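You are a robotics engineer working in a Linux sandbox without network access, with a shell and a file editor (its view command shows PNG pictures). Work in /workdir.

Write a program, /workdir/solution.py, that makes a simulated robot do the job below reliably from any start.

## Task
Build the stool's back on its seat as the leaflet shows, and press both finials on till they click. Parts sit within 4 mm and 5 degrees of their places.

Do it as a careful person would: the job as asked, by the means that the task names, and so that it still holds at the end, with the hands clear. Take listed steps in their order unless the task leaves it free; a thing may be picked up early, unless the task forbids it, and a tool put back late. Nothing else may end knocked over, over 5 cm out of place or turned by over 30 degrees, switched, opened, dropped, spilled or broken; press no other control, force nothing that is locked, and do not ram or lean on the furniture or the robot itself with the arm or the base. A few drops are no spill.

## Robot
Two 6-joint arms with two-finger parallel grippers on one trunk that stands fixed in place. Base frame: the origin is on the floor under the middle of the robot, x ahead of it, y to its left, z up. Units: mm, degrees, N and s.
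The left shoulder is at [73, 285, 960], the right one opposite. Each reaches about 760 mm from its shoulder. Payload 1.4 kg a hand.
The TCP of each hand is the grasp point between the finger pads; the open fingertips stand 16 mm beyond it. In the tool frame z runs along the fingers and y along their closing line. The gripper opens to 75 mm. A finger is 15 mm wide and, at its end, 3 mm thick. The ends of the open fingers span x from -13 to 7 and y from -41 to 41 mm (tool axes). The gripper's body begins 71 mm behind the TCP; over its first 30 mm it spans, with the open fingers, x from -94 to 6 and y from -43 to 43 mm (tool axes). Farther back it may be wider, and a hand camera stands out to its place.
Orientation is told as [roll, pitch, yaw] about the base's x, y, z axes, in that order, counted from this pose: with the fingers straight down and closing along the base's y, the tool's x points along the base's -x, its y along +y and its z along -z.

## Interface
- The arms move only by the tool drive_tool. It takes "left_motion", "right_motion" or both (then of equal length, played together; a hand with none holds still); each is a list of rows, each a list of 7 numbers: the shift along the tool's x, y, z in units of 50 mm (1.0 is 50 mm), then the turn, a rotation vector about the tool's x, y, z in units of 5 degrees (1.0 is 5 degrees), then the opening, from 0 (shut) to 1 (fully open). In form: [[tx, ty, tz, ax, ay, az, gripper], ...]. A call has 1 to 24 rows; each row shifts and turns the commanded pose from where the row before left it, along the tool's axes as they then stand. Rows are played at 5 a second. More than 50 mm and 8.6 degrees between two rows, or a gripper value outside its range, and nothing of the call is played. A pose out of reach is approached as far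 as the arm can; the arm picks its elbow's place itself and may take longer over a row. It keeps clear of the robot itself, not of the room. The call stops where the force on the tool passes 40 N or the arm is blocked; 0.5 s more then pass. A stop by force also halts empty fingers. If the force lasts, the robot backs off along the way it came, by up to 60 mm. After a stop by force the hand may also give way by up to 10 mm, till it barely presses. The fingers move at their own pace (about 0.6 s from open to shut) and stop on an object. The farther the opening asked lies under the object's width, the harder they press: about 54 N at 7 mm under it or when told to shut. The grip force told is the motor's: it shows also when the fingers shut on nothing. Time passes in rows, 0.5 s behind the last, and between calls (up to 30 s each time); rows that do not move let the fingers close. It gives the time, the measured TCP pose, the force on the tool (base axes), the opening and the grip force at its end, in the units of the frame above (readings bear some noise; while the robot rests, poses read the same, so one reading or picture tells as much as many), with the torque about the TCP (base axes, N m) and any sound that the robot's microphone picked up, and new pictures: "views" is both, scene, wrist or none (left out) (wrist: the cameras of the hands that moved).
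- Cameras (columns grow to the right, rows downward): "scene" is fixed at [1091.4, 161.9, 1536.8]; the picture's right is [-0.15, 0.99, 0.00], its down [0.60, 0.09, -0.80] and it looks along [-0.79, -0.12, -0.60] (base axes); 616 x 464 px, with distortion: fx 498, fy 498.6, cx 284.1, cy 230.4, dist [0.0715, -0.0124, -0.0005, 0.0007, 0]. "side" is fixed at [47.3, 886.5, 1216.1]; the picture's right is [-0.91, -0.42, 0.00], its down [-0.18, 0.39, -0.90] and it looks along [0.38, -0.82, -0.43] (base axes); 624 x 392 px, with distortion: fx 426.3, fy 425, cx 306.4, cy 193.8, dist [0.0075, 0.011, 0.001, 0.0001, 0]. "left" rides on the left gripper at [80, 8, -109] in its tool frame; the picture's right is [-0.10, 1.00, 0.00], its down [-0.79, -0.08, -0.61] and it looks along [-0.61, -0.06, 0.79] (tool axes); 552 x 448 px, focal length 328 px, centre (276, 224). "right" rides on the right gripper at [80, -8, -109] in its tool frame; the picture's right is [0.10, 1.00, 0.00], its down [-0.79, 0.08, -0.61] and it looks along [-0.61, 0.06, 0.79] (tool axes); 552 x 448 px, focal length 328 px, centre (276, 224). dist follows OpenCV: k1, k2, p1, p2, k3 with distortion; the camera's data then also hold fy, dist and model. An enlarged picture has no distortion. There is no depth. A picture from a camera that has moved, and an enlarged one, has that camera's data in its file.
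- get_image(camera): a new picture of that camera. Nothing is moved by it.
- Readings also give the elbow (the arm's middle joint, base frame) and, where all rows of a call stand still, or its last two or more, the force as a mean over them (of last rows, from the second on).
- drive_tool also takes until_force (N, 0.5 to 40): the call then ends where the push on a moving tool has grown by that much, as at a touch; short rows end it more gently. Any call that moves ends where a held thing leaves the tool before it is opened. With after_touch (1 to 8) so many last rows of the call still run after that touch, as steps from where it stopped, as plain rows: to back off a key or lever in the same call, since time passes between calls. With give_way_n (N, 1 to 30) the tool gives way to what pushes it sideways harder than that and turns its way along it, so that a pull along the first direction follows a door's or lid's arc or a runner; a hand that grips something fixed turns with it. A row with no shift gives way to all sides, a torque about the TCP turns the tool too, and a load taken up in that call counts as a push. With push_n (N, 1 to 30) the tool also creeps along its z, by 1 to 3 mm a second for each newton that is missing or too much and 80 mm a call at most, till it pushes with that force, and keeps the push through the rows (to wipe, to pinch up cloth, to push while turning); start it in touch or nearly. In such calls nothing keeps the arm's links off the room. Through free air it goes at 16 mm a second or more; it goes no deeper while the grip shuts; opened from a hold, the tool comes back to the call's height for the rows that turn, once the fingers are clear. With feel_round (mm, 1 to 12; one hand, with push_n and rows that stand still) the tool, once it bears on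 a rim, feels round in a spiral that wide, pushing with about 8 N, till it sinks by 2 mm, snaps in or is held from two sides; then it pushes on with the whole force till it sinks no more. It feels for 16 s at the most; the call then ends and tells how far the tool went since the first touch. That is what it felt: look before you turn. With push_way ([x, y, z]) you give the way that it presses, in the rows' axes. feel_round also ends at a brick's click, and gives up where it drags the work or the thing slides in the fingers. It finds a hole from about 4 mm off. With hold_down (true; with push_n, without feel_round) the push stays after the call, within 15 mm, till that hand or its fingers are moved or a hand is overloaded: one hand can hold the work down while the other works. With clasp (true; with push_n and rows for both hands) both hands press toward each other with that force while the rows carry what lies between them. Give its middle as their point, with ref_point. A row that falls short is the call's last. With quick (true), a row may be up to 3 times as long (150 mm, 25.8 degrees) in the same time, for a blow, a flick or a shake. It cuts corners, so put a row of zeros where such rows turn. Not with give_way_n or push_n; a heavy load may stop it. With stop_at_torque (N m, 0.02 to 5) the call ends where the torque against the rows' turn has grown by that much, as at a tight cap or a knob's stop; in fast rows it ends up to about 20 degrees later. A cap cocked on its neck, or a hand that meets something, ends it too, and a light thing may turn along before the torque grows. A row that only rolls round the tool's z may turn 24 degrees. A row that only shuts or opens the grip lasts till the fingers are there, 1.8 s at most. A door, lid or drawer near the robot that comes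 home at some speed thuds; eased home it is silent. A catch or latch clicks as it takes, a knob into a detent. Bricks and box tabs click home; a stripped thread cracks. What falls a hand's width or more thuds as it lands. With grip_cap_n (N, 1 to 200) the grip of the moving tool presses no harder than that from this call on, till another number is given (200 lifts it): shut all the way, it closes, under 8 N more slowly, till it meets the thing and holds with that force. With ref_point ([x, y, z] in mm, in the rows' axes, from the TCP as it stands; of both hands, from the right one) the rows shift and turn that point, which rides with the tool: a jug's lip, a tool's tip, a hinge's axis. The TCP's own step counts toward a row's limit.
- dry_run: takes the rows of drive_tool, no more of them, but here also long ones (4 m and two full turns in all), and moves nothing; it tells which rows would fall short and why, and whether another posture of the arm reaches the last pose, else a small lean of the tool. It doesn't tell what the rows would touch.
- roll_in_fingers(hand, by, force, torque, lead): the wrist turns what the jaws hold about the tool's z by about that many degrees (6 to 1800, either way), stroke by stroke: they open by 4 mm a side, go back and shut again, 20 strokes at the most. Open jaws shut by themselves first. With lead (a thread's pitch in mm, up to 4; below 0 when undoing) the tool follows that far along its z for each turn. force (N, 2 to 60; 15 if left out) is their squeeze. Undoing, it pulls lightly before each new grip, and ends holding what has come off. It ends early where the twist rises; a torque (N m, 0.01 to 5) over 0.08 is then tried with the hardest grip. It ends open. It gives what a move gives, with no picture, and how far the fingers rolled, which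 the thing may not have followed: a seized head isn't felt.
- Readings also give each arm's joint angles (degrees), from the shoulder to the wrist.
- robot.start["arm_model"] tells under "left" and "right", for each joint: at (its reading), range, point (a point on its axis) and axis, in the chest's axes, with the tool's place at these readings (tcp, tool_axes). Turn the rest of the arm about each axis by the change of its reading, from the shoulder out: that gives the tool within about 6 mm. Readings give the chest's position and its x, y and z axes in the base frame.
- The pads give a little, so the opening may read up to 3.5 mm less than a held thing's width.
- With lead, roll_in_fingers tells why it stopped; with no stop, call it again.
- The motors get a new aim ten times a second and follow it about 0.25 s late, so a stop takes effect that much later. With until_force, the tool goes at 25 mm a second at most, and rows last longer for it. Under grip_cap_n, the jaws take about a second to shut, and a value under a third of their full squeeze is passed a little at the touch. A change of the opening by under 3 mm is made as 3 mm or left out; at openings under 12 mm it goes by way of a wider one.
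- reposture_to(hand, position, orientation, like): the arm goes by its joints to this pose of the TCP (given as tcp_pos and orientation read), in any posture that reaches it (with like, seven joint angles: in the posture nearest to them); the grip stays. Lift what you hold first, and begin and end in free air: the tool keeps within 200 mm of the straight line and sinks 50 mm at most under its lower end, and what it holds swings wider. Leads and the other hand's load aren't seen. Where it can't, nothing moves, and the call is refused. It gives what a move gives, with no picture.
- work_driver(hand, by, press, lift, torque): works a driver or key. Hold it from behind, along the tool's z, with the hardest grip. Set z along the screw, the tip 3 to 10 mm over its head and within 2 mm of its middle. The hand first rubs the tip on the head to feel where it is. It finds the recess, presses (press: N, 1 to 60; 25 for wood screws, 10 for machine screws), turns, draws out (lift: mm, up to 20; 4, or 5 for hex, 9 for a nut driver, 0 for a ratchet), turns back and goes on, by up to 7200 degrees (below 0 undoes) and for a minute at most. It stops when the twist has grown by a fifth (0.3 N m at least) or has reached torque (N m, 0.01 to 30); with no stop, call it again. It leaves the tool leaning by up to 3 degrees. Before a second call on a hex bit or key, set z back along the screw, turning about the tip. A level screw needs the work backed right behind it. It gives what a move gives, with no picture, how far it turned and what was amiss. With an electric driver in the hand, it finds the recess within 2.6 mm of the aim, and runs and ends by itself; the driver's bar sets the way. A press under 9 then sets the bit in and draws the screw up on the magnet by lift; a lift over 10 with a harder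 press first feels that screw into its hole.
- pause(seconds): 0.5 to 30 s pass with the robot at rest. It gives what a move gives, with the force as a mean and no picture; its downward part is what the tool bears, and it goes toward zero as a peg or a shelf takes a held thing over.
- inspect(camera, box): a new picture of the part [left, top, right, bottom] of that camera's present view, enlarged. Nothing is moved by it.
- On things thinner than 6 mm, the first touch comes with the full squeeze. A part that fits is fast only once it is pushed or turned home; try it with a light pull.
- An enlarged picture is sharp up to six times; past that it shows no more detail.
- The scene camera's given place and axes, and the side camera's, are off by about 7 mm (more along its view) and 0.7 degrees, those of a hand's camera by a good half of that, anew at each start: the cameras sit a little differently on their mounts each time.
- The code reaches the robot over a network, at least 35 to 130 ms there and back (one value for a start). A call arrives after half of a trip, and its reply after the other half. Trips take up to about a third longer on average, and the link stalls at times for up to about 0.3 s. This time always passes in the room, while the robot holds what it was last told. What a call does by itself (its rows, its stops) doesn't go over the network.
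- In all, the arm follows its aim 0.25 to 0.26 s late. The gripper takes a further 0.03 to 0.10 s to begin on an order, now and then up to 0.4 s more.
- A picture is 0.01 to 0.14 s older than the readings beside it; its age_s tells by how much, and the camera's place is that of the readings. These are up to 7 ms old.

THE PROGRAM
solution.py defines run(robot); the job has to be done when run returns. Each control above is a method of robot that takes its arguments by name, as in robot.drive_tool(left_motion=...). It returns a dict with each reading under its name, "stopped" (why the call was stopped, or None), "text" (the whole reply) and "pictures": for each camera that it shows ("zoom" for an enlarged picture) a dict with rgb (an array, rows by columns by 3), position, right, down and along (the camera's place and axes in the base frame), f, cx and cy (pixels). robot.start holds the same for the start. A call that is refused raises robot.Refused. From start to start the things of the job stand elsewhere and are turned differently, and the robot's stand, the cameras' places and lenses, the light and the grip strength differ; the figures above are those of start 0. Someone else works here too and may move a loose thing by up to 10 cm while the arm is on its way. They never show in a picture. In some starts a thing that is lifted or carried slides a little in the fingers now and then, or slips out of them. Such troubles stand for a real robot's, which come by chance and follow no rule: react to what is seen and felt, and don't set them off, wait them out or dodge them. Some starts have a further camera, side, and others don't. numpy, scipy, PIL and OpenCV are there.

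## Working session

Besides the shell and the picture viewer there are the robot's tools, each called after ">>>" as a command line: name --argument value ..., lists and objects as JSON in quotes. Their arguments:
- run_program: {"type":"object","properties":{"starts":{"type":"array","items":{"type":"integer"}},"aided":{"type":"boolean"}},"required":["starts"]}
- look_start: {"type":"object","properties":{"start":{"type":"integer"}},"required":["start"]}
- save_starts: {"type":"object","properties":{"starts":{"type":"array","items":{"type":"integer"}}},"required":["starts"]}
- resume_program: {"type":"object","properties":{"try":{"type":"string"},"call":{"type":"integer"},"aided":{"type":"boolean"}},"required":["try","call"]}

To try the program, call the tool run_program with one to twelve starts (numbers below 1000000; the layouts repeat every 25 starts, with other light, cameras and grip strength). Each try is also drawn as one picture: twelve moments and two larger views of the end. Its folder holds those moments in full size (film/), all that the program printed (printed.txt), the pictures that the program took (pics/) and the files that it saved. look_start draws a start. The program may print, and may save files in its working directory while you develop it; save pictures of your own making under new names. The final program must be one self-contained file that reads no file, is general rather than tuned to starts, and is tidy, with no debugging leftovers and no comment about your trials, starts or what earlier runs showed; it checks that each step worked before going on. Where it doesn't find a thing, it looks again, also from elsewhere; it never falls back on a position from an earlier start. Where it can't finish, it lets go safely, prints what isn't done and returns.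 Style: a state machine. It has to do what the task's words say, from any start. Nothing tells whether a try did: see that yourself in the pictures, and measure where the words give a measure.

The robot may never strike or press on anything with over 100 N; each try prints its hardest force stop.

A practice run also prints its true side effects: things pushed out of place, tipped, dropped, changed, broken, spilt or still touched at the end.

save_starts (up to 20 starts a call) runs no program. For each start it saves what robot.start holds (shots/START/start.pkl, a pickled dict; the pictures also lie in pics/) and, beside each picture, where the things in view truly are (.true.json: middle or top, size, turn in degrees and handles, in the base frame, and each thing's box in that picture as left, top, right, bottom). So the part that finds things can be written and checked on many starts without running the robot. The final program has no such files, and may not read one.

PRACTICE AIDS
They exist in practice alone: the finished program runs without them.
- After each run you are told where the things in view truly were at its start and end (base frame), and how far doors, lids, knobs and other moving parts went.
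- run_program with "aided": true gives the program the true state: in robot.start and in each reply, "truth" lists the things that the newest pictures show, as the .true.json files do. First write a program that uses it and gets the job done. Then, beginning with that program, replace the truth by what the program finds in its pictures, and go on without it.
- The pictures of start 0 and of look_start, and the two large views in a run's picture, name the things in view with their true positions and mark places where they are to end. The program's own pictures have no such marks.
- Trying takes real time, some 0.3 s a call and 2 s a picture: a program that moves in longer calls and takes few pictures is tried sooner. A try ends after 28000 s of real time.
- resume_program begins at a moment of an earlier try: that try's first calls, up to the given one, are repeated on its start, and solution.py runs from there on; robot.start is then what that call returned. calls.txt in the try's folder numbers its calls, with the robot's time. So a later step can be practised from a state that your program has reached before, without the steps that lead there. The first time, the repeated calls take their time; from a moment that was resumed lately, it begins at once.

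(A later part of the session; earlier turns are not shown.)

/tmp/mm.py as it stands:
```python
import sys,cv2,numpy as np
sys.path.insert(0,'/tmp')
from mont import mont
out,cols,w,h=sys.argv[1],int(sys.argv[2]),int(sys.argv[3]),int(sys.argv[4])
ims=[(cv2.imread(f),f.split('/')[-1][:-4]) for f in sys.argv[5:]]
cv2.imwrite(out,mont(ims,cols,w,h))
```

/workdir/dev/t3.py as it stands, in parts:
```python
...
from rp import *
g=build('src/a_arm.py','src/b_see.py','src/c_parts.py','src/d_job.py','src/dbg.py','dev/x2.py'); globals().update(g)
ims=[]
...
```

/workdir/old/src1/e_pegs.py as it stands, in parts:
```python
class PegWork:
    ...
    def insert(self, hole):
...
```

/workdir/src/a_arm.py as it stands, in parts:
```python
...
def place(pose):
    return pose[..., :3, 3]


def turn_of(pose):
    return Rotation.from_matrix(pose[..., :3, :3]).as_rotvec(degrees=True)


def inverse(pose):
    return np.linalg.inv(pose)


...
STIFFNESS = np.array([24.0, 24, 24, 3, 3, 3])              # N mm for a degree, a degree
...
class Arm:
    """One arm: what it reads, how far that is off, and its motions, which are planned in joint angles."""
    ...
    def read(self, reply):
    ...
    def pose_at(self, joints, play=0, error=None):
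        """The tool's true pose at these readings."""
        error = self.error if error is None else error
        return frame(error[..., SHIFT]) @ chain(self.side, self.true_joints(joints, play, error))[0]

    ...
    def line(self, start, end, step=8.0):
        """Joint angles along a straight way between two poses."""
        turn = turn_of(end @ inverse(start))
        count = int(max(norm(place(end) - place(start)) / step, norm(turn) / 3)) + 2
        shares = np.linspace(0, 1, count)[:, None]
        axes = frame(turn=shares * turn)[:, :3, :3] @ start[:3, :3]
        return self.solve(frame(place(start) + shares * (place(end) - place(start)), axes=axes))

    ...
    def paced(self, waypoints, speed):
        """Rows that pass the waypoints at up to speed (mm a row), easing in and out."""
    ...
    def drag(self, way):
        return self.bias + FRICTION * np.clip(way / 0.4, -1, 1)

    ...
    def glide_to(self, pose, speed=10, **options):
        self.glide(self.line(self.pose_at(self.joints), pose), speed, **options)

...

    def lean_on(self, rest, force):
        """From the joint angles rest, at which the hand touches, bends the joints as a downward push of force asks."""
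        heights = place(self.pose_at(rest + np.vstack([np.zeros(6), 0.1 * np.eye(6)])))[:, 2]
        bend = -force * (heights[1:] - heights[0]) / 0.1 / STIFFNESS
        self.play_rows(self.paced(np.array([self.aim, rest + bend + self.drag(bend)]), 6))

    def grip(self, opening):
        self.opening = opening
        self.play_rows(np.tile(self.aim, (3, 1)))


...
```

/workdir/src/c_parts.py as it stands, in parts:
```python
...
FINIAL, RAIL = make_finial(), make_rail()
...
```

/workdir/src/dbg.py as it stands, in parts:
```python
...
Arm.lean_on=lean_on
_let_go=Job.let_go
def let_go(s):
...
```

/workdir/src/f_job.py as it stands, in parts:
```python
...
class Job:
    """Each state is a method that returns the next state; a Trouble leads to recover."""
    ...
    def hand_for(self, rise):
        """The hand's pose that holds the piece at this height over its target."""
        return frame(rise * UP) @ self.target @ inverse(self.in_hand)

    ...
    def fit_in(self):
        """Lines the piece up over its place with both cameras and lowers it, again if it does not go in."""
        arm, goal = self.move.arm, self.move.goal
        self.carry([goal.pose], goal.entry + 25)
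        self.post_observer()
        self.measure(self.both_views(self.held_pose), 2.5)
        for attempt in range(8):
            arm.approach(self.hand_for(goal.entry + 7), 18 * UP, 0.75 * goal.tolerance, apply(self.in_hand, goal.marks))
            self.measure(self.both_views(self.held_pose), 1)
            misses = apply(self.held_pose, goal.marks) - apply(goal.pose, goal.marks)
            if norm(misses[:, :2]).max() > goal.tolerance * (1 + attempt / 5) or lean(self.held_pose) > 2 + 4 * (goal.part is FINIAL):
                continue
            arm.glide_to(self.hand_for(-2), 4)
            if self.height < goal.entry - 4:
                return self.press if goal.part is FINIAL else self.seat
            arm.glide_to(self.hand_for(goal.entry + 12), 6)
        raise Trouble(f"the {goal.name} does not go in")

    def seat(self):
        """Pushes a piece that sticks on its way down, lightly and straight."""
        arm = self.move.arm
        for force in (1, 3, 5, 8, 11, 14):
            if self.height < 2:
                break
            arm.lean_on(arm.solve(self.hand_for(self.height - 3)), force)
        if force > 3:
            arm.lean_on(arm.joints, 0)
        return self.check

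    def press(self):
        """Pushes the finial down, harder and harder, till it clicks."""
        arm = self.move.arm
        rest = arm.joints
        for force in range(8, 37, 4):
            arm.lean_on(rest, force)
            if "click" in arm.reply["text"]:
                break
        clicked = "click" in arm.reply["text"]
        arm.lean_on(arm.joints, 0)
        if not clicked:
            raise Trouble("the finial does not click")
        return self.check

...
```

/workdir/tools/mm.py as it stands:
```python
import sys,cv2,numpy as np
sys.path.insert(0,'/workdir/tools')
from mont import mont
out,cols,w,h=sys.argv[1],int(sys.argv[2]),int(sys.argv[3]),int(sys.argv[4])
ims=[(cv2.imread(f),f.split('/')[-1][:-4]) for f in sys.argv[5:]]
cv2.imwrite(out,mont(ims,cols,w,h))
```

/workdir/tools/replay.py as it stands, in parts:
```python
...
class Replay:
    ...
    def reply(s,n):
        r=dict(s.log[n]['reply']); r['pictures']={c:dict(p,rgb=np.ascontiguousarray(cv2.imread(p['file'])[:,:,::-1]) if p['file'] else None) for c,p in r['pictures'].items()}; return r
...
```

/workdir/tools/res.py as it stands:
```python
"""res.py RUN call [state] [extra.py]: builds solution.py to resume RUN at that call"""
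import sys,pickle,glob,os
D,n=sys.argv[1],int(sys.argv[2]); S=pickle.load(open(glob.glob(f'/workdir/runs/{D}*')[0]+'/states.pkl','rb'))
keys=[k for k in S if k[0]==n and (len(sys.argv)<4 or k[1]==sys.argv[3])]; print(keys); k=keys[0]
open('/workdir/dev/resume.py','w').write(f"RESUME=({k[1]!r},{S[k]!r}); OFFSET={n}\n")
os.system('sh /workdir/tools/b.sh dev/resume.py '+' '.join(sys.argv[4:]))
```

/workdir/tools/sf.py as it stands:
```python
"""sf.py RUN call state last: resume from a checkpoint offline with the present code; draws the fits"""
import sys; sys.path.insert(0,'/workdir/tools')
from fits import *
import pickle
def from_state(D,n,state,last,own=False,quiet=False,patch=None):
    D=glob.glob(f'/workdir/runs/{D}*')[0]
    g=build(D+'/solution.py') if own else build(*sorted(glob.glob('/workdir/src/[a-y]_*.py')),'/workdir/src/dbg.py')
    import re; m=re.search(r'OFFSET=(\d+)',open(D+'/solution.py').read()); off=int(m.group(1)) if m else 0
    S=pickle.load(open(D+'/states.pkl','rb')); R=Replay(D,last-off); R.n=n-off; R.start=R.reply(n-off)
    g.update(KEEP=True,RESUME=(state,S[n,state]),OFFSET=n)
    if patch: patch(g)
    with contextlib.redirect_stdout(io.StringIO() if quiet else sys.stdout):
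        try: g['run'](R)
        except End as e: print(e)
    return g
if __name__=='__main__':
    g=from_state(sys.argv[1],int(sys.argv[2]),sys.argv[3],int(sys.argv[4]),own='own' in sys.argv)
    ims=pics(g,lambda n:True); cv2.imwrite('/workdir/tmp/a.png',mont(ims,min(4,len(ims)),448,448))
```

>>> resume_program --try "runs/015_start0" --call 145 --aided true

```text
start 0: the program ran to its end; ended at 403 s after 52 calls; force stops 0; side effects: ws spindle3 is still touched; picture: runs/016_start0/film.png
truly, at the start (base frame, mm): back post middle [475.0, -340.0, 842.0], turned -90.0 degrees; spindle middle [405.0, -200.0, 827.0], turned -90.0 degrees; spindle middle [335.0, -270.0, 827.0], turned -90.0 degrees; spindle middle [405.0, -270.0, 827.0], turned -90.0 degrees; spindle middle [405.0, -340.0, 827.0], turned -90.0 degrees; spindle middle [475.0, -270.0, 827.0], turned -90.0 degrees; spindle middle [335.0, -200.0, 827.0], turned -90.0 degrees; back post middle [475.0, -200.0, 842.0], turned -90.0 degrees; back rail middle [357.0, 369.0, 756.0], turned 154.0 degrees; ball finial middle [417.0, -463.0, 754.0], turned -75.0 degrees; ball finial middle [231.0, -309.0, 754.0], turned 82.0 degrees; stool seat middle [358.0, 50.0, 754.0], turned -90.0 degrees
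truly, at the end (base frame, mm): back post middle [475.0, -340.0, 842.0], turned -90.0 degrees; spindle middle [465.0, 114.0, 830.0], turned 0.0 degrees; spindle middle [480.0, 28.0, 830.0], turned -90.0 degrees; spindle middle [471.0, -10.0, 839.0], turned -30.0 degrees; spindle middle [480.0, 72.0, 830.0], turned -45.0 degrees; spindle middle [475.0, -270.0, 827.0], turned -90.0 degrees; spindle middle [437.0, 149.0, 830.0], turned -52.0 degrees; back post middle [475.0, -200.0, 842.0], turned -90.0 degrees; back rail middle [357.0, 369.0, 756.0], turned 154.0 degrees; ball finial middle [417.0, -463.0, 754.0], turned -75.0 degrees; ball finial middle [231.0, -309.0, 754.0], turned 82.0 degrees; stool seat middle [357.0, 50.0, 754.0], turned -90.0 degrees; leaflet middle [660.0, 316.0, 873.0], turned -86.0 degrees
TAKE #145 t=0 right spindle no. 4 at [ -18.4 -323.7   60.6] cost 6 tilt 54 head 52 -> spindle 3
   fit group #148 r [-4.3 -1.3 -6.6] moved [-3.4 -0.4 -3.3] lean 0.6@79 yaw 0.1 q 0.80
   fit spindle #148 r [ -21.3 -324.8  -26.2] moved [ 0.4  0.4 -0. ] lean 0.6@98 yaw 0.1 q 0.86
   approach right 2 miss [-0.2 -0.1 -3. ] bias [ 0.1 -1.1 -0.2  0.4  0.5  0.1]
FIT_IN #153 t=318 
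   fit spindle #159 rl [127.8 -23.   33.9] moved [-0.1  1.7  1.8] lean 0.4@-162 yaw 0.2 q 0.84
   approach right 3 miss [1.4 0.8 1.8] bias [-0.1 -0.3 -0.2 -0.1  0.5  0. ]
   fit spindle #164 rl [131.9 -22.1   8.8] moved [ 0.4  0.  -0.2] lean 0.2@105 yaw 0.1 q 0.84
   approach right 3 miss [-0.2  0.   0.4] bias [-0.1 -0.2 -0.3 -0.1  0.5 -0.1]
   fit spindle #169 rl [129.7 -21.6   7. ] moved [-0.3  0.7 -0.6] lean 0.1@-129 yaw 0.2 q 0.82
SEAT #170 t=353 
CHECK #170 t=353 
   release: off [-0.6  0.8  0.6] lean 0.1@-80 yaw 0.3 F [-1.7 -1.9  3.6] w 15.6
   fit spindle #174 rl [130.4 -22.3 -20.6] moved [-0.2  0.  -0.6] lean 0.4@-171 yaw -0.0 q 0.96
TAKE #174 t=357 right spindle no. 7 at [  51.8 -323.9   60.6] cost 5 tilt 54 head -22 -> spindle 2
   fit group #177 r [ 0.7 -1.2 -4.7] moved [-1.7 -1.3 -1.8] lean 0.8@55 yaw -0.5 q 0.94
   fit spindle #177 r [  49.7 -326.1  -24.1] moved [ 0.1 -0.1  0.2] lean 0.9@64 yaw -0.5 q 0.91
   approach right 2 miss [ 0.2 -0.9 -1.4] bias [-0.2 -0.5 -0.2 -0.2  0.3 -0.1]
FIT_IN #182 t=378 
   fit spindle #188 rl [116.2 -64.   28.8] moved [3.6 2.7 0.2] lean 0.8@34 yaw 59.6 q 0.80
   approach right 1 miss [-0.8  0.3  1.1] bias [-0.3 -0.4 -0.2 -0.5  0.2 -0.1]
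   fit spindle #191 rl [114.6 -65.1   8.1] moved [-0.1 -1.3 -0. ] lean 0.3@-141 yaw 59.9 q 0.81
SEAT #192 t=394 
   lean 1 tcp [6.7 3.7 2.9] turn [ 1.4 -2.2 -0.2] F [0.8 0.9 0.7] w 15.5
   lean 3 tcp [6.1 2.8 2.1] turn [ 1.3 -1.9 -0.3] F [1.2 0.2 1.4] w 15.5
   lean 5 tcp [5.1 2.5 1.8] turn [ 1.1 -1.7 -0.2] F [0.2 0.5 4.4] w 15.5
   lean 8 tcp [3.6 1.2 0.5] turn [ 0.8 -1.1 -0.2] F [1.7 1.8 7.3] w 15.4
STOPPED 197 stopped in row 7 (right hand): the arm was blocked; the commanded pose is now the measured one
the right arm was stopped: stopped in row 7 (right hand): the arm was blocked; the commanded pose is now the measured one
RECOVER #197 t=403 
GIVE_UP #197 t=403 
not done: spindle 2, spindle 1, left post, right post, rail, left finial, right finial
END #197 t=403 placed 4
```

```bash
cd /workdir && cat > dev/t15.py <<'E'
import sys; sys.path.insert(0,'tools')
from sf import *
def patch(g):
    A=g['Arm']; pr=A.play_rows; gl=A.glide
    def play_rows(s,aims,**o):
        q0=s.joints
        try: pr(s,aims,**o)
        finally: print('  #%d rows %d  dq'%(s.robot.n,len(aims)),(s.joints-q0).round(2).tolist(),'aim-q',(aims[-1]-s.joints).round(2).tolist(),'F',s.force,s.reply[s.name+'_torque'])
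    def glide(s,path,*a,**o):
        print('  glide want',(path[-1]-s.joints).round(2).tolist(),'q',s.joints,'aim-q',(s.aim-s.joints).round(2).tolist()); gl(s,path,*a,**o); print('     miss',(s.joints-path[-1]).round(2).tolist())
    A.play_rows=play_rows; A.glide=glide
from_state(sys.argv[1],int(sys.argv[2]),sys.argv[3],int(sys.argv[4]),own=True,patch=patch)
E
python dev/t15.py 016 182 fit_in 197;  python dev/t15.py 016 153 fit_in 170 | tail -9; python dev/t15.py 015_start13 96 fit_in 110 | tail -9;  python dev/t15.py 015_start13 68 fit_in 84 | tail -9; rm -f tmp/a.png; python tools/mm.py tmp/a.png 2 700 560 $(ls runs/016_start0/film/*.png | tail -2)
```

```text
FIT_IN #182 t=0 
  #183 rows 13  dq [18.32, 23.61, -31.79, 2.12, -33.3, -26.08] aim-q [-0.41, 1.09, -1.07, -1.61, -0.53, -1.0] F [-3.1 -2.6  1. ] [-0.03, 0.09, -0.04]
  #185 rows 5  dq [-2.75, 0.58, 0.3, -2.22, -12.28, -13.47] aim-q [-0.46, 0.92, -0.54, -0.71, -0.7, -0.75] F [-2.2  0.1  2. ] [0.09, 0.06, 0.11]
   fit spindle #188 rl [116.2 -64.   28.8] moved [3.6 2.7 0.2] lean 0.8@34 yaw 59.6 q 0.80
  #189 rows 13  dq [0.08, 2.64, 2.47, -5.73, -0.16, -0.29] aim-q [-0.15, 0.98, 0.58, -1.49, 0.6, 0.39] F [0.3 0.1 2.3] [-0.07, 0.06, 0.06]
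   approach right 1 miss [-0.8  0.3  1.1] bias [-0.3 -0.4 -0.2 -0.5  0.2 -0.1]
   fit spindle #191 rl [114.6 -65.1   8.1] moved [-0.1 -1.3 -0. ] lean 0.3@-141 yaw 59.9 q 0.81
  glide want [-0.0, 5.11, 0.53, -5.34, -0.05, -0.06] q [ 35.6  28.7 119.4 -23.4  88.5  -4.7] aim-q [-0.15, 0.98, 0.58, -1.49, 0.6, 0.39]
  #192 rows 14  dq [-0.04, 4.18, 0.48, -7.11, 0.25, 0.0] aim-q [-0.24, 1.8, -0.03, 0.56, -0.12, -0.23] F [-3.4 -2.8  4.7] [-0.03, 0.04, 0.02]
     miss [-0.03, -0.93, -0.04, -1.77, 0.3, 0.06]
SEAT #192 t=394 
  #193 rows 5  dq [0.02, -0.06, 0.0, 0.17, -0.08, -0.0] aim-q [-0.25, 0.27, 0.26, 4.93, 0.02, -0.2] F [0.8 0.9 0.7] [0.12, -0.09, 0.0]
   lean 1 tcp [6.7 3.7 2.9] turn [ 1.4 -2.2 -0.2] F [0.8 0.9 0.7] w 15.5
  #194 rows 6  dq [-0.08, -0.02, 0.0, 0.32, -0.07, 0.03] aim-q [-0.18, 1.14, 1.0, 6.57, 0.17, -0.23] F [1.2 0.2 1.4] [0.1, -0.12, 0.0]
   lean 3 tcp [6.1 2.8 2.1] turn [ 1.3 -1.9 -0.3] F [1.2 0.2 1.4] w 15.5
  #195 rows 6  dq [0.02, 0.03, 0.03, 0.24, -0.06, -0.03] aim-q [-0.2, 1.96, 1.48, 8.12, 0.31, -0.21] F [0.2 0.5 4.4] [0.12, -0.08, 0.0]
   lean 5 tcp [5.1 2.5 1.8] turn [ 1.1 -1.7 -0.2] F [0.2 0.5 4.4] w 15.5
  #196 rows 7  dq [-0.02, 0.08, 0.07, 0.46, -0.0, 0.02] aim-q [-0.18, 3.13, 2.18, 10.36, 0.44, -0.23] F [1.7 1.8 7.3] [0.2, -0.15, -0.01]
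   lean 8 tcp [3.6 1.2 0.5] turn [ 0.8 -1.1 -0.2] F [1.7 1.8 7.3] w 15.4
STOPPED 197 stopped in row 7 (right hand): the arm was blocked; the commanded pose is now the measured one
  #197 rows 7  dq [-0.02, 0.07, 0.01, -0.71, 0.16, -0.05] aim-q [-0.15, 4.52, 2.95, 13.53, 0.4, -0.18] F [-0.3 -0.5  0.2] [0.07, -0.1, -0.01]
the right arm was stopped: stopped in row 7 (right hand): the arm was blocked; the commanded pose is now the measured one
RECOVER #197 t=403 
GIVE_UP #197 t=403 
not done: spindle 2, spindle 1, left post, right post, rail, left finial, right finial
END #197 t=403 placed 4
   fit spindle #169 rl [129.7 -21.6   7. ] moved [-0.3  0.7 -0.6] lean 0.1@-129 yaw 0.2 q 0.82
  glide want [-0.06, 4.15, 0.85, -4.87, 0.12, 0.04] q [ 35.   36.4 106.1 -15.5  75.7 -14.2] aim-q [0.18, 1.11, 0.3, -0.85, 1.13, 0.5]
  #170 rows 14  dq [-0.01, 3.8, 0.75, -4.43, -0.08, -0.05] aim-q [-0.12, 1.42, -0.02, -1.3, 0.74, -0.01] F [-1.7 -1.9  3.6] [-0.08, 0.12, 0.05]
     miss [0.05, -0.35, -0.09, 0.44, -0.2, -0.09]
SEAT #170 t=353 
CHECK #170 t=353 
   release: off [-0.6  0.8  0.6] lean 0.1@-80 yaw 0.3 F [-1.7 -1.9  3.6] w 15.6
  #170 rows 3  dq [0.0, 0.0, 0.0, 0.0, 0.0, 0.0] aim-q [-0.12, 1.42, -0.02, -1.3, 0.74, -0.01] F [-1.7 -1.9  3.6] [-0.08, 0.12, 0.05]
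end of log
   approach right 3 miss [-0.3  0.7 -0.5] bias [-0.1  0.3 -0.1 -0.4 -0.   0.1]
   fit spindle #109 rl [115.1  65.    6.4] moved [0.7 0.3 0.2] lean 0.4@41 yaw 52.3 q 0.92
  glide want [-0.07, 3.11, 1.28, -4.8, -0.22, -0.11] q [ 41.   59.4  67.8 -10.5  79.6  -4.1] aim-q [0.08, 1.45, 0.64, -1.21, 0.41, 0.65]
  #110 rows 14  dq [-0.19, 2.42, 0.9, -5.91, -0.67, -0.1] aim-q [0.04, 2.2, 0.59, -0.05, 0.35, 0.03] F [-1.5 -1.4  4. ] [-0.04, 0.1, -0.02]
     miss [-0.12, -0.69, -0.37, -1.11, -0.45, 0.01]
CHECK #110 t=231 
   release: off [ 4.3  3.5 13. ] lean 2.2@-134 yaw 52.8 F [-1.5 -1.4  4. ] w 14.8
  #110 rows 3  dq [0.0, 0.0, 0.0, 0.0, 0.0, 0.0] aim-q [0.04, 2.2, 0.59, -0.05, 0.35, 0.03] F [-1.5 -1.4  4. ] [-0.04, 0.1, -0.02]
end of log
   approach left 2 miss [ 0.3 -0.6 -0.4] bias [ 0.2 -0.2 -0.  -0.6  0.1  0.1]
   fit spindle #83 lr [86.5 98.9  6.7] moved [-0.1  0.2 -0.1] lean 0.2@45 yaw 37.7 q 0.88
  glide want [-0.08, 5.0, 0.86, -5.94, -0.13, -0.24] q [ 11.5  29.8 121.1 -25.8  87.5  -2.9] aim-q [0.43, 0.96, 0.66, -1.3, 0.58, 0.53]
  #84 rows 14  dq [-0.03, 3.82, 0.69, -5.71, -0.03, -0.1] aim-q [0.16, 2.21, 0.33, -1.55, -0.08, -0.12] F [-5.   1.3  8. ] [0.06, 0.25, 0.0]
     miss [0.06, -1.18, -0.17, 0.23, 0.1, 0.15]
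CHECK #84 t=170 
   release: off [ 2.9 -0.8  8.1] lean 1.1@165 yaw 37.6 F [-5.   1.3  8. ] w 15.4
  #84 rows 3  dq [0.0, 0.0, 0.0, 0.0, 0.0, 0.0] aim-q [0.16, 2.21, 0.33, -1.55, -0.08, -0.12] F [-5.   1.3  8. ] [0.06, 0.25, 0.0]
end of logsol:607: RuntimeWarning: invalid value encountered in log
```

View /workdir/runs/016_start0/film.png

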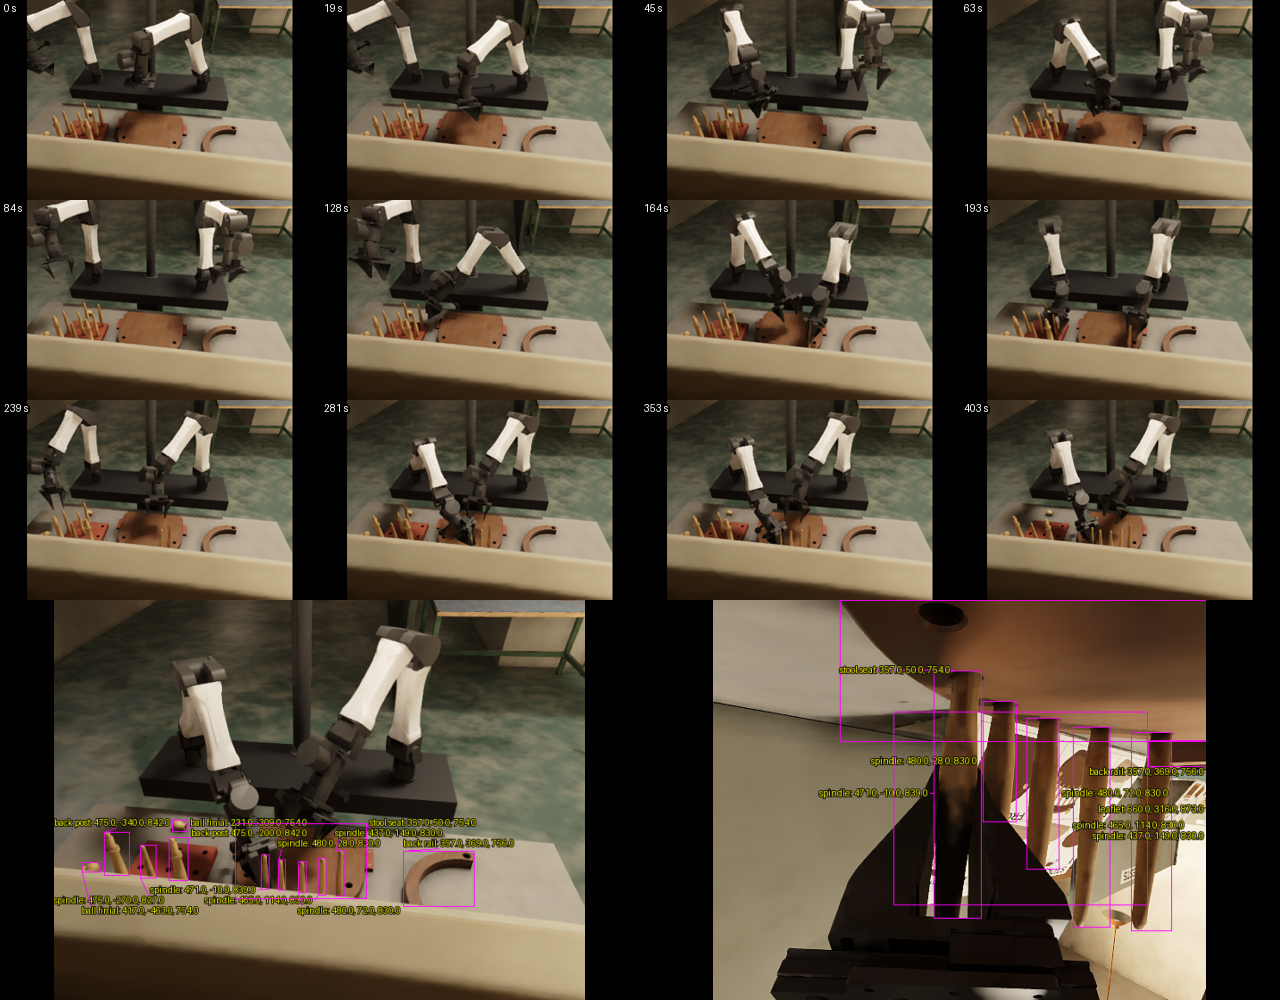

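```bash
cd /workdir && python - <<'E'
p='src/a_arm.py'; s=open(p).read()
a=s.index("    def lean_on(self"); b=s.index("    def grip(self")
s=s[:a]+'''    def bend(self, joints, force):
        """How far the joints' aims must lie beyond these angles for the hand to push straight down with force."""
        heights = place(self.pose_at(joints + np.vstack([np.zeros(6), 0.1 * np.eye(6)])))[:, 2]
        return -force * (heights[1:] - heights[0]) / 0.1 / STIFFNESS

    def sink(self, pose, force):
        """Lowers the hand to a pose against a drag that grows to force; unforeseen, that would bend it off its line."""
        path = self.line(self.pose_at(self.joints), pose, 3)
        self.glide(path + np.outer(np.linspace(-0.35, 1, len(path)).clip(0), self.bend(path[-1], force)), 5)

    def lean_on(self, rest, force):
        """Pushes down with force on what the hand touches at the joint angles rest."""
        bend = self.bend(rest, force)
        self.play_rows(self.paced(np.array([self.aim, rest + bend + self.drag(bend)]), 6))

'''+s[b:]
open(p,'w').write(s)
p='src/f_job.py'; s=open(p).read()
s=s.replace('''            arm.glide_to(self.hand_for(-2), 4)
            if self.height < goal.entry - 4:
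                return self.press if goal.part is FINIAL else self.seat
''','''            arm.sink(self.hand_for(0), 1.5)
            if self.height < 0.55 * goal.entry:
                return self.press if goal.part is FINIAL else self.check
''')
a=s.index("    def seat(self):"); b=s.index("    def press(self):")
s=s[:a]+s[b:]
open(p,'w').write(s)
p='src/dbg.py'; s=open(p).read()
s=s.replace("_let_go=Job.let_go","""_sink=Arm.sink
def sink(s,pose,force):
    _sink(s,pose,force); print('   sink: tcp off',place(s.pose_at(s.joints))-place(pose),'turn',turn_of(s.pose_at(s.joints)@inverse(pose)),'F',s.force)
Arm.sink=sink
_let_go=Job.let_go""")
open(p,'w').write(s)
E
cat > dev/stop3.py <<'E'
STOP_AT=lambda s,n: n=='press'
E
python tools/res.py 016 182 fit_in dev/stop3.py
```

```text
[(182, 'fit_in')]
```

>>> resume_program --try "runs/016_start0" --call 182 --aided true

```text
start 0: the program ran to its end; ended at 722 s after 160 calls; force stops 0; side effects: none; picture: runs/017_start0/film.png
truly, at the start (base frame, mm): back post middle [475.0, -340.0, 842.0], turned -90.0 degrees; spindle middle [405.0, -200.0, 827.0], turned -90.0 degrees; spindle middle [335.0, -270.0, 827.0], turned -90.0 degrees; spindle middle [405.0, -270.0, 827.0], turned -90.0 degrees; spindle middle [405.0, -340.0, 827.0], turned -90.0 degrees; spindle middle [475.0, -270.0, 827.0], turned -90.0 degrees; spindle middle [335.0, -200.0, 827.0], turned -90.0 degrees; back post middle [475.0, -200.0, 842.0], turned -90.0 degrees; back rail middle [357.0, 369.0, 756.0], turned 154.0 degrees; ball finial middle [417.0, -463.0, 754.0], turned -75.0 degrees; ball finial middle [231.0, -309.0, 754.0], turned 82.0 degrees; stool seat middle [358.0, 50.0, 754.0], turned -90.0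 degrees
truly, at the end (base frame, mm): back post middle [400.0, -72.0, 845.0], turned -45.0 degrees; spindle middle [465.0, 114.0, 830.0], turned 0.0 degrees; spindle middle [480.0, 28.0, 830.0], turned -90.0 degrees; spindle middle [465.0, -15.0, 830.0], turned -34.0 degrees; spindle middle [480.0, 72.0, 830.0], turned -45.0 degrees; spindle middle [437.0, -49.0, 830.0], turned -60.0 degrees; spindle middle [437.0, 149.0, 830.0], turned -52.0 degrees; back post middle [400.0, 172.0, 845.0], turned -43.0 degrees; back rail middle [439.0, 50.0, 914.0], turned -90.0 degrees; ball finial middle [417.0, -463.0, 754.0], turned -75.0 degrees; ball finial middle [231.0, -309.0, 754.0], turned 82.0 degrees; stool seat middle [358.0, 50.0, 754.0], turned -90.0 degrees; leaflet middle [660.0, 316.0, 873.0], turned -86.0 degrees
124.   -18.9] moved [-0.5 -0.7  3.1] lean 0.4@127 yaw 45.0 q 0.79
LOOK #291 t=604 
   fit rail #294 l [ 45.1 401.8 -29.3] moved [-0.4 -0.8  0. ] lean 0.1@-130 yaw -115.8 q 0.93
TAKE #294 t=610 left rail no. 9 at [  6.5 322.1 -13.5] cost 25 tilt 0 head -15 -> (array([-20., 375., -12.]), 0)
   fit rail #297 l [ 43.6 400.9 -30.1] moved [-1.1 -1.1 -0.7] lean 0.1@-104 yaw -115.6 q 0.91
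   approach left 2 miss [ 2.1  0.3 -1. ] bias [ 0.2 -0.3 -0.3  0.3  0.3 -0. ]
SET_DOWN #302 t=630 
   release: off [-3.5 -1.7 -2.1] lean 0.7@-4 yaw 179.7 F [-1.1 -0.8  6. ] w 30.5
LOOK #307 t=642 
   fit rail #310 l [ 66.6 364.4 -29.1] moved [-1.6 -2.6 -1.2] lean 0.1@-152 yaw 174.8 q 0.97
TAKE #310 t=648 left rail no. 9 at [-21.6 372.4 -13.2] cost 7 tilt 35 head -265 -> rail
   fit rail #313 l [ 66.6 364.1 -29.7] moved [-0.1 -2.3 -0.3] lean 0.6@-83 yaw 176.0 q 0.88
   approach left 2 miss [-0.1 -1.8 -0.1] bias [-0.2 -0.2 -0.3 -0.1  0.6 -0.3]
FIT_IN #318 t=668 
   fit group #327 l [0.3 1.5 3.8] moved [0.5 1.8 3.6] lean 0.1@44 yaw 0.1 q 0.22
   fit group #327 r [ 1.9 -2.1 -0. ] moved [ 2.2 -1.5 -0.4] lean 0.4@54 yaw 0.1 q 0.91
   fit rail #327 lr [  1.9   8.6 191.5] moved [ 1.  -1.4  0.3] lean 3.0@-80 yaw 1.1 q 0.84
   approach left 3 miss [-0.2  3.  -6.3] [-0.1  3.  -4.1] bias [ 0.2 -0.4 -1.3  0.5 -0.3  0. ]
   fit group #332 l [ 1.6  2.9 -0.1] moved [1.1 2.5 0.7] lean 0.5@-155 yaw -0.1 q 0.19
   fit group #332 r [ 2.4 -1.8 -0.5] moved [ 2.6 -1.4 -0.8] lean 0.3@54 yaw 0.0 q 0.85
   fit rail #332 lr [ -0.4   2.8 174. ] moved [-0.2 -0.2  0.1] lean 0.5@-79 yaw -0.0 q 0.81
   approach left 3 miss [-1.5  0.6 -1.5] [-0.7  0.6 -1.3] bias [ 0.3 -0.4 -1.5  0.6 -0.4  0.2]
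   fit group #337 l [-1.   1.9  2. ] moved [-0.5  1.3  1.3] lean 0.5@-19 yaw -0.2 q 0.20
   fit group #337 r [ 3.6 -1.3 -1.7] moved [ 3.6 -0.9 -1.6] lean 0.1@124 yaw 0.2 q 0.86
   fit rail #337 lr [ -0.8   1.  177.7] moved [0.2 0.3 0.3] lean 0.1@-137 yaw -0.1 q 0.82
   sink: tcp off [ 0.9 -0.6  1.9] turn [0.2 0.2 0.1] F [1.9 0.3 4. ]
CHECK #338 t=718 
   release: off [ 1.  -0.6  1.9] lean 0.2@-50 yaw 0.1 F [1.9 0.3 4. ] w 30.5
   fit group #342 l [ 2.3  0.6 -0.7] moved [ 2.   0.6 -0.2] lean 0.5@130 yaw -0.3 q 0.35
   fit group #342 r [ 3.4 -0.8 -2.1] moved [ 3.4 -1.2 -2. ] lean 0.1@-133 yaw -0.1 q 0.67
   fit rail #342 lr [ -0.6  -0.8 132.4] moved [-0.4 -0.5  3.1] lean 0.9@12 yaw 0.2 q 0.80
the rail does not sit right
RECOVER #342 t=722 
GIVE_UP #342 t=722 
not done: rail, left finial, right finial
END #342 t=722 placed 8
```

```bash
cd /workdir; grep -v '^ *approach\|fit group' runs/017_start0/printed.txt | head -48 | cut -c1-150; rm -f tmp/a.png; python tools/sf.py 017 318 fit_in 342 own >/dev/null
```

```text
FIT_IN #182 t=0 
   fit spindle #188 rl [116.2 -64.7  27.3] moved [2.  0.8 0.3] lean 1.4@-146 yaw 59.7 q 0.86
   fit spindle #193 rl [112.9 -65.3   8.3] moved [-1.2  1.2  0.3] lean 1.2@31 yaw 60.0 q 0.83
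   fit spindle #196 rl [115.1 -65.    7. ] moved [-0.   0.3  0.3] lean 0.5@21 yaw 59.8 q 0.79
   sink: tcp off [ 6.4  5.9 11.4] turn [ 1.7 -1.8  0.3] F [-0.7 -0.6  5.1]
   fit spindle #201 rl [109.1 -69.5   6. ] moved [-2.6 -1.6 -0.6] lean 2.7@39 yaw 60.0 q 0.61
   fit spindle #205 rl [113.9 -65.5   6.7] moved [ 0.4 -0.   0.4] lean 1.3@33 yaw 60.1 q 0.65
   sink: tcp off [1.4 1.1 9.1] turn [ 1.1 -1.   0. ] F [-2.6 -1.9  8. ]
CHECK #206 t=425 
   release: off [1.1 0.7 9. ] lean 1.5@-132 yaw 60.0 F [-2.6 -1.9  8. ] w 15.5
   fit spindle #210 rl [115.5 -65.5 -19.2] moved [ 0.3 -0.6  0.8] lean 0.2@133 yaw 60.0 q 0.92
TAKE #210 t=429 right spindle no. 6 at [ 122.9 -323.8   60.6] cost 5 tilt 54 head 7 -> spindle 1
   fit spindle #213 r [ 122.1 -326.7  -25.6] moved [ 0.1 -0.   0. ] lean 0.6@108 yaw -0.1 q 0.92
FIT_IN #217 t=449 
   fit spindle #223 rl [  83.8 -102.1   24.8] moved [1.1 1.2 1.6] lean 1.6@21 yaw 29.9 q 0.77
   fit spindle #228 rl [ 87.  -99.3   6.7] moved [-0.   0.3 -1.1] lean 0.6@-126 yaw 30.0 q 0.74
   sink: tcp off [-0.9 -0.1 -0.9] turn [ 0.3 -0.1 -0. ] F [-0.5 -1.1  3.8]
CHECK #229 t=473 
   release: off [-0.9 -0.2 -0.9] lean 0.3@-107 yaw 30.0 F [-0.5 -1.1  3.8] w 15.5
   fit spindle #233 rl [  86.5 -100.2  -19. ] moved [-0.8 -0.4  1. ] lean 0.4@156 yaw 30.0 q 0.92
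TAKE #233 t=477 left post no. 2 at [ 122.4 -253.5   76.2] cost 6 tilt 54 head -52 -> left post
   fit post #238 l [ 126.  -249.5  -19.4] moved [ 0.1 -0.2  0.1] lean 0.5@80 yaw 0.2 q 0.82
FIT_IN #243 t=504 
   fit post #249 lr [ 46.3 123.   20.8] moved [ 4.3 -1.9  0.1] lean 3.1@-22 yaw 45.2 q 0.81
   fit post #254 lr [ 46.8 122.3   6.8] moved [ 0.7 -0.7  0.9] lean 0.5@2 yaw 44.7 q 0.78
   fit post #258 lr [ 48.  122.8   6.4] moved [-0.2  0.2 -0.1] lean 0.2@35 yaw 45.0 q 0.82
   sink: tcp off [-1.1  0.3  2.2] turn [-0.3 -0.5 -0.1] F [-5.3  1.6 11.4]
CHECK #259 t=541 
   release: off [-1.3  0.4  2.2] lean 0.6@149 yaw 44.9 F [-5.3  1.6 11.4] w 23.2
   fit post #263 lr [ 48.8 123.1 -19.3] moved [0.4 0.1 2.7] lean 0.1@-112 yaw 45.0 q 0.74
TAKE #263 t=545 right post no. 1 at [ 123.  -394.9   76.2] cost 5 tilt 54 head -7 -> right post
   fit post #266 r [ 118.7 -397.7  -24. ] moved [0.  0.1 0. ] lean 1.0@89 yaw 0.1 q 0.80
FIT_IN #270 t=564 
   fit post #276 rl [  48.6 -123.4   27.9] moved [5.9 4.1 2. ] lean 3.5@24 yaw 44.4 q 0.78
   fit post #281 rl [  47.8 -123.9    4.6] moved [ 0.3  0.5 -0.7] lean 0.4@53 yaw 45.0 q 0.73
   fit post #286 rl [  49.2 -122.5    5.2] moved [ 0.8  1.3 -1.9] lean 0.3@-132 yaw 44.8 q 0.82
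   sink: tcp off [ 0.1 -0.5  1.2] turn [ 0.   0.3 -0.1] F [-2.6 -1.4  6. ]
CHECK #287 t=600 
   release: off [ 0.3 -0.6  1.2] lean 0.3@-5 yaw 44.9 F [-2.6 -1.4  6. ] w 23.4
   fit post #291 rl [  48.2 -124.   -18.9] moved [-0.5 -0.7  3.1] lean 0.4@127 yaw 45.0 q 0.79
LOOK #291 t=604 
   fit rail #294 l [ 45.1 401.8 -29.3] moved [-0.4 -0.8  0. ] lean 0.1@-130 yaw -115.8 q 0.93
TAKE #294 t=610 left rail no. 9 at [  6.5 322.1 -13.5] cost 25 tilt 0 head -15 -> (array([-20., 375., -12.]), 0)
   fit rail #297 l [ 43.6 400.9 -30.1] moved [-1.1 -1.1 -0.7] lean 0.1@-104 yaw -115.6 q 0.91
SET_DOWN #302 t=630 
   release: off [-3.5 -1.7 -2.1] lean 0.7@-4 yaw 179.7 F [-1.1 -0.8  6. ] w 30.5
LOOK #307 t=642 
   fit rail #310 l [ 66.6 364.4 -29.1] moved [-1.6 -2.6 -1.2] lean 0.1@-152 yaw 174.8 q 0.97
```

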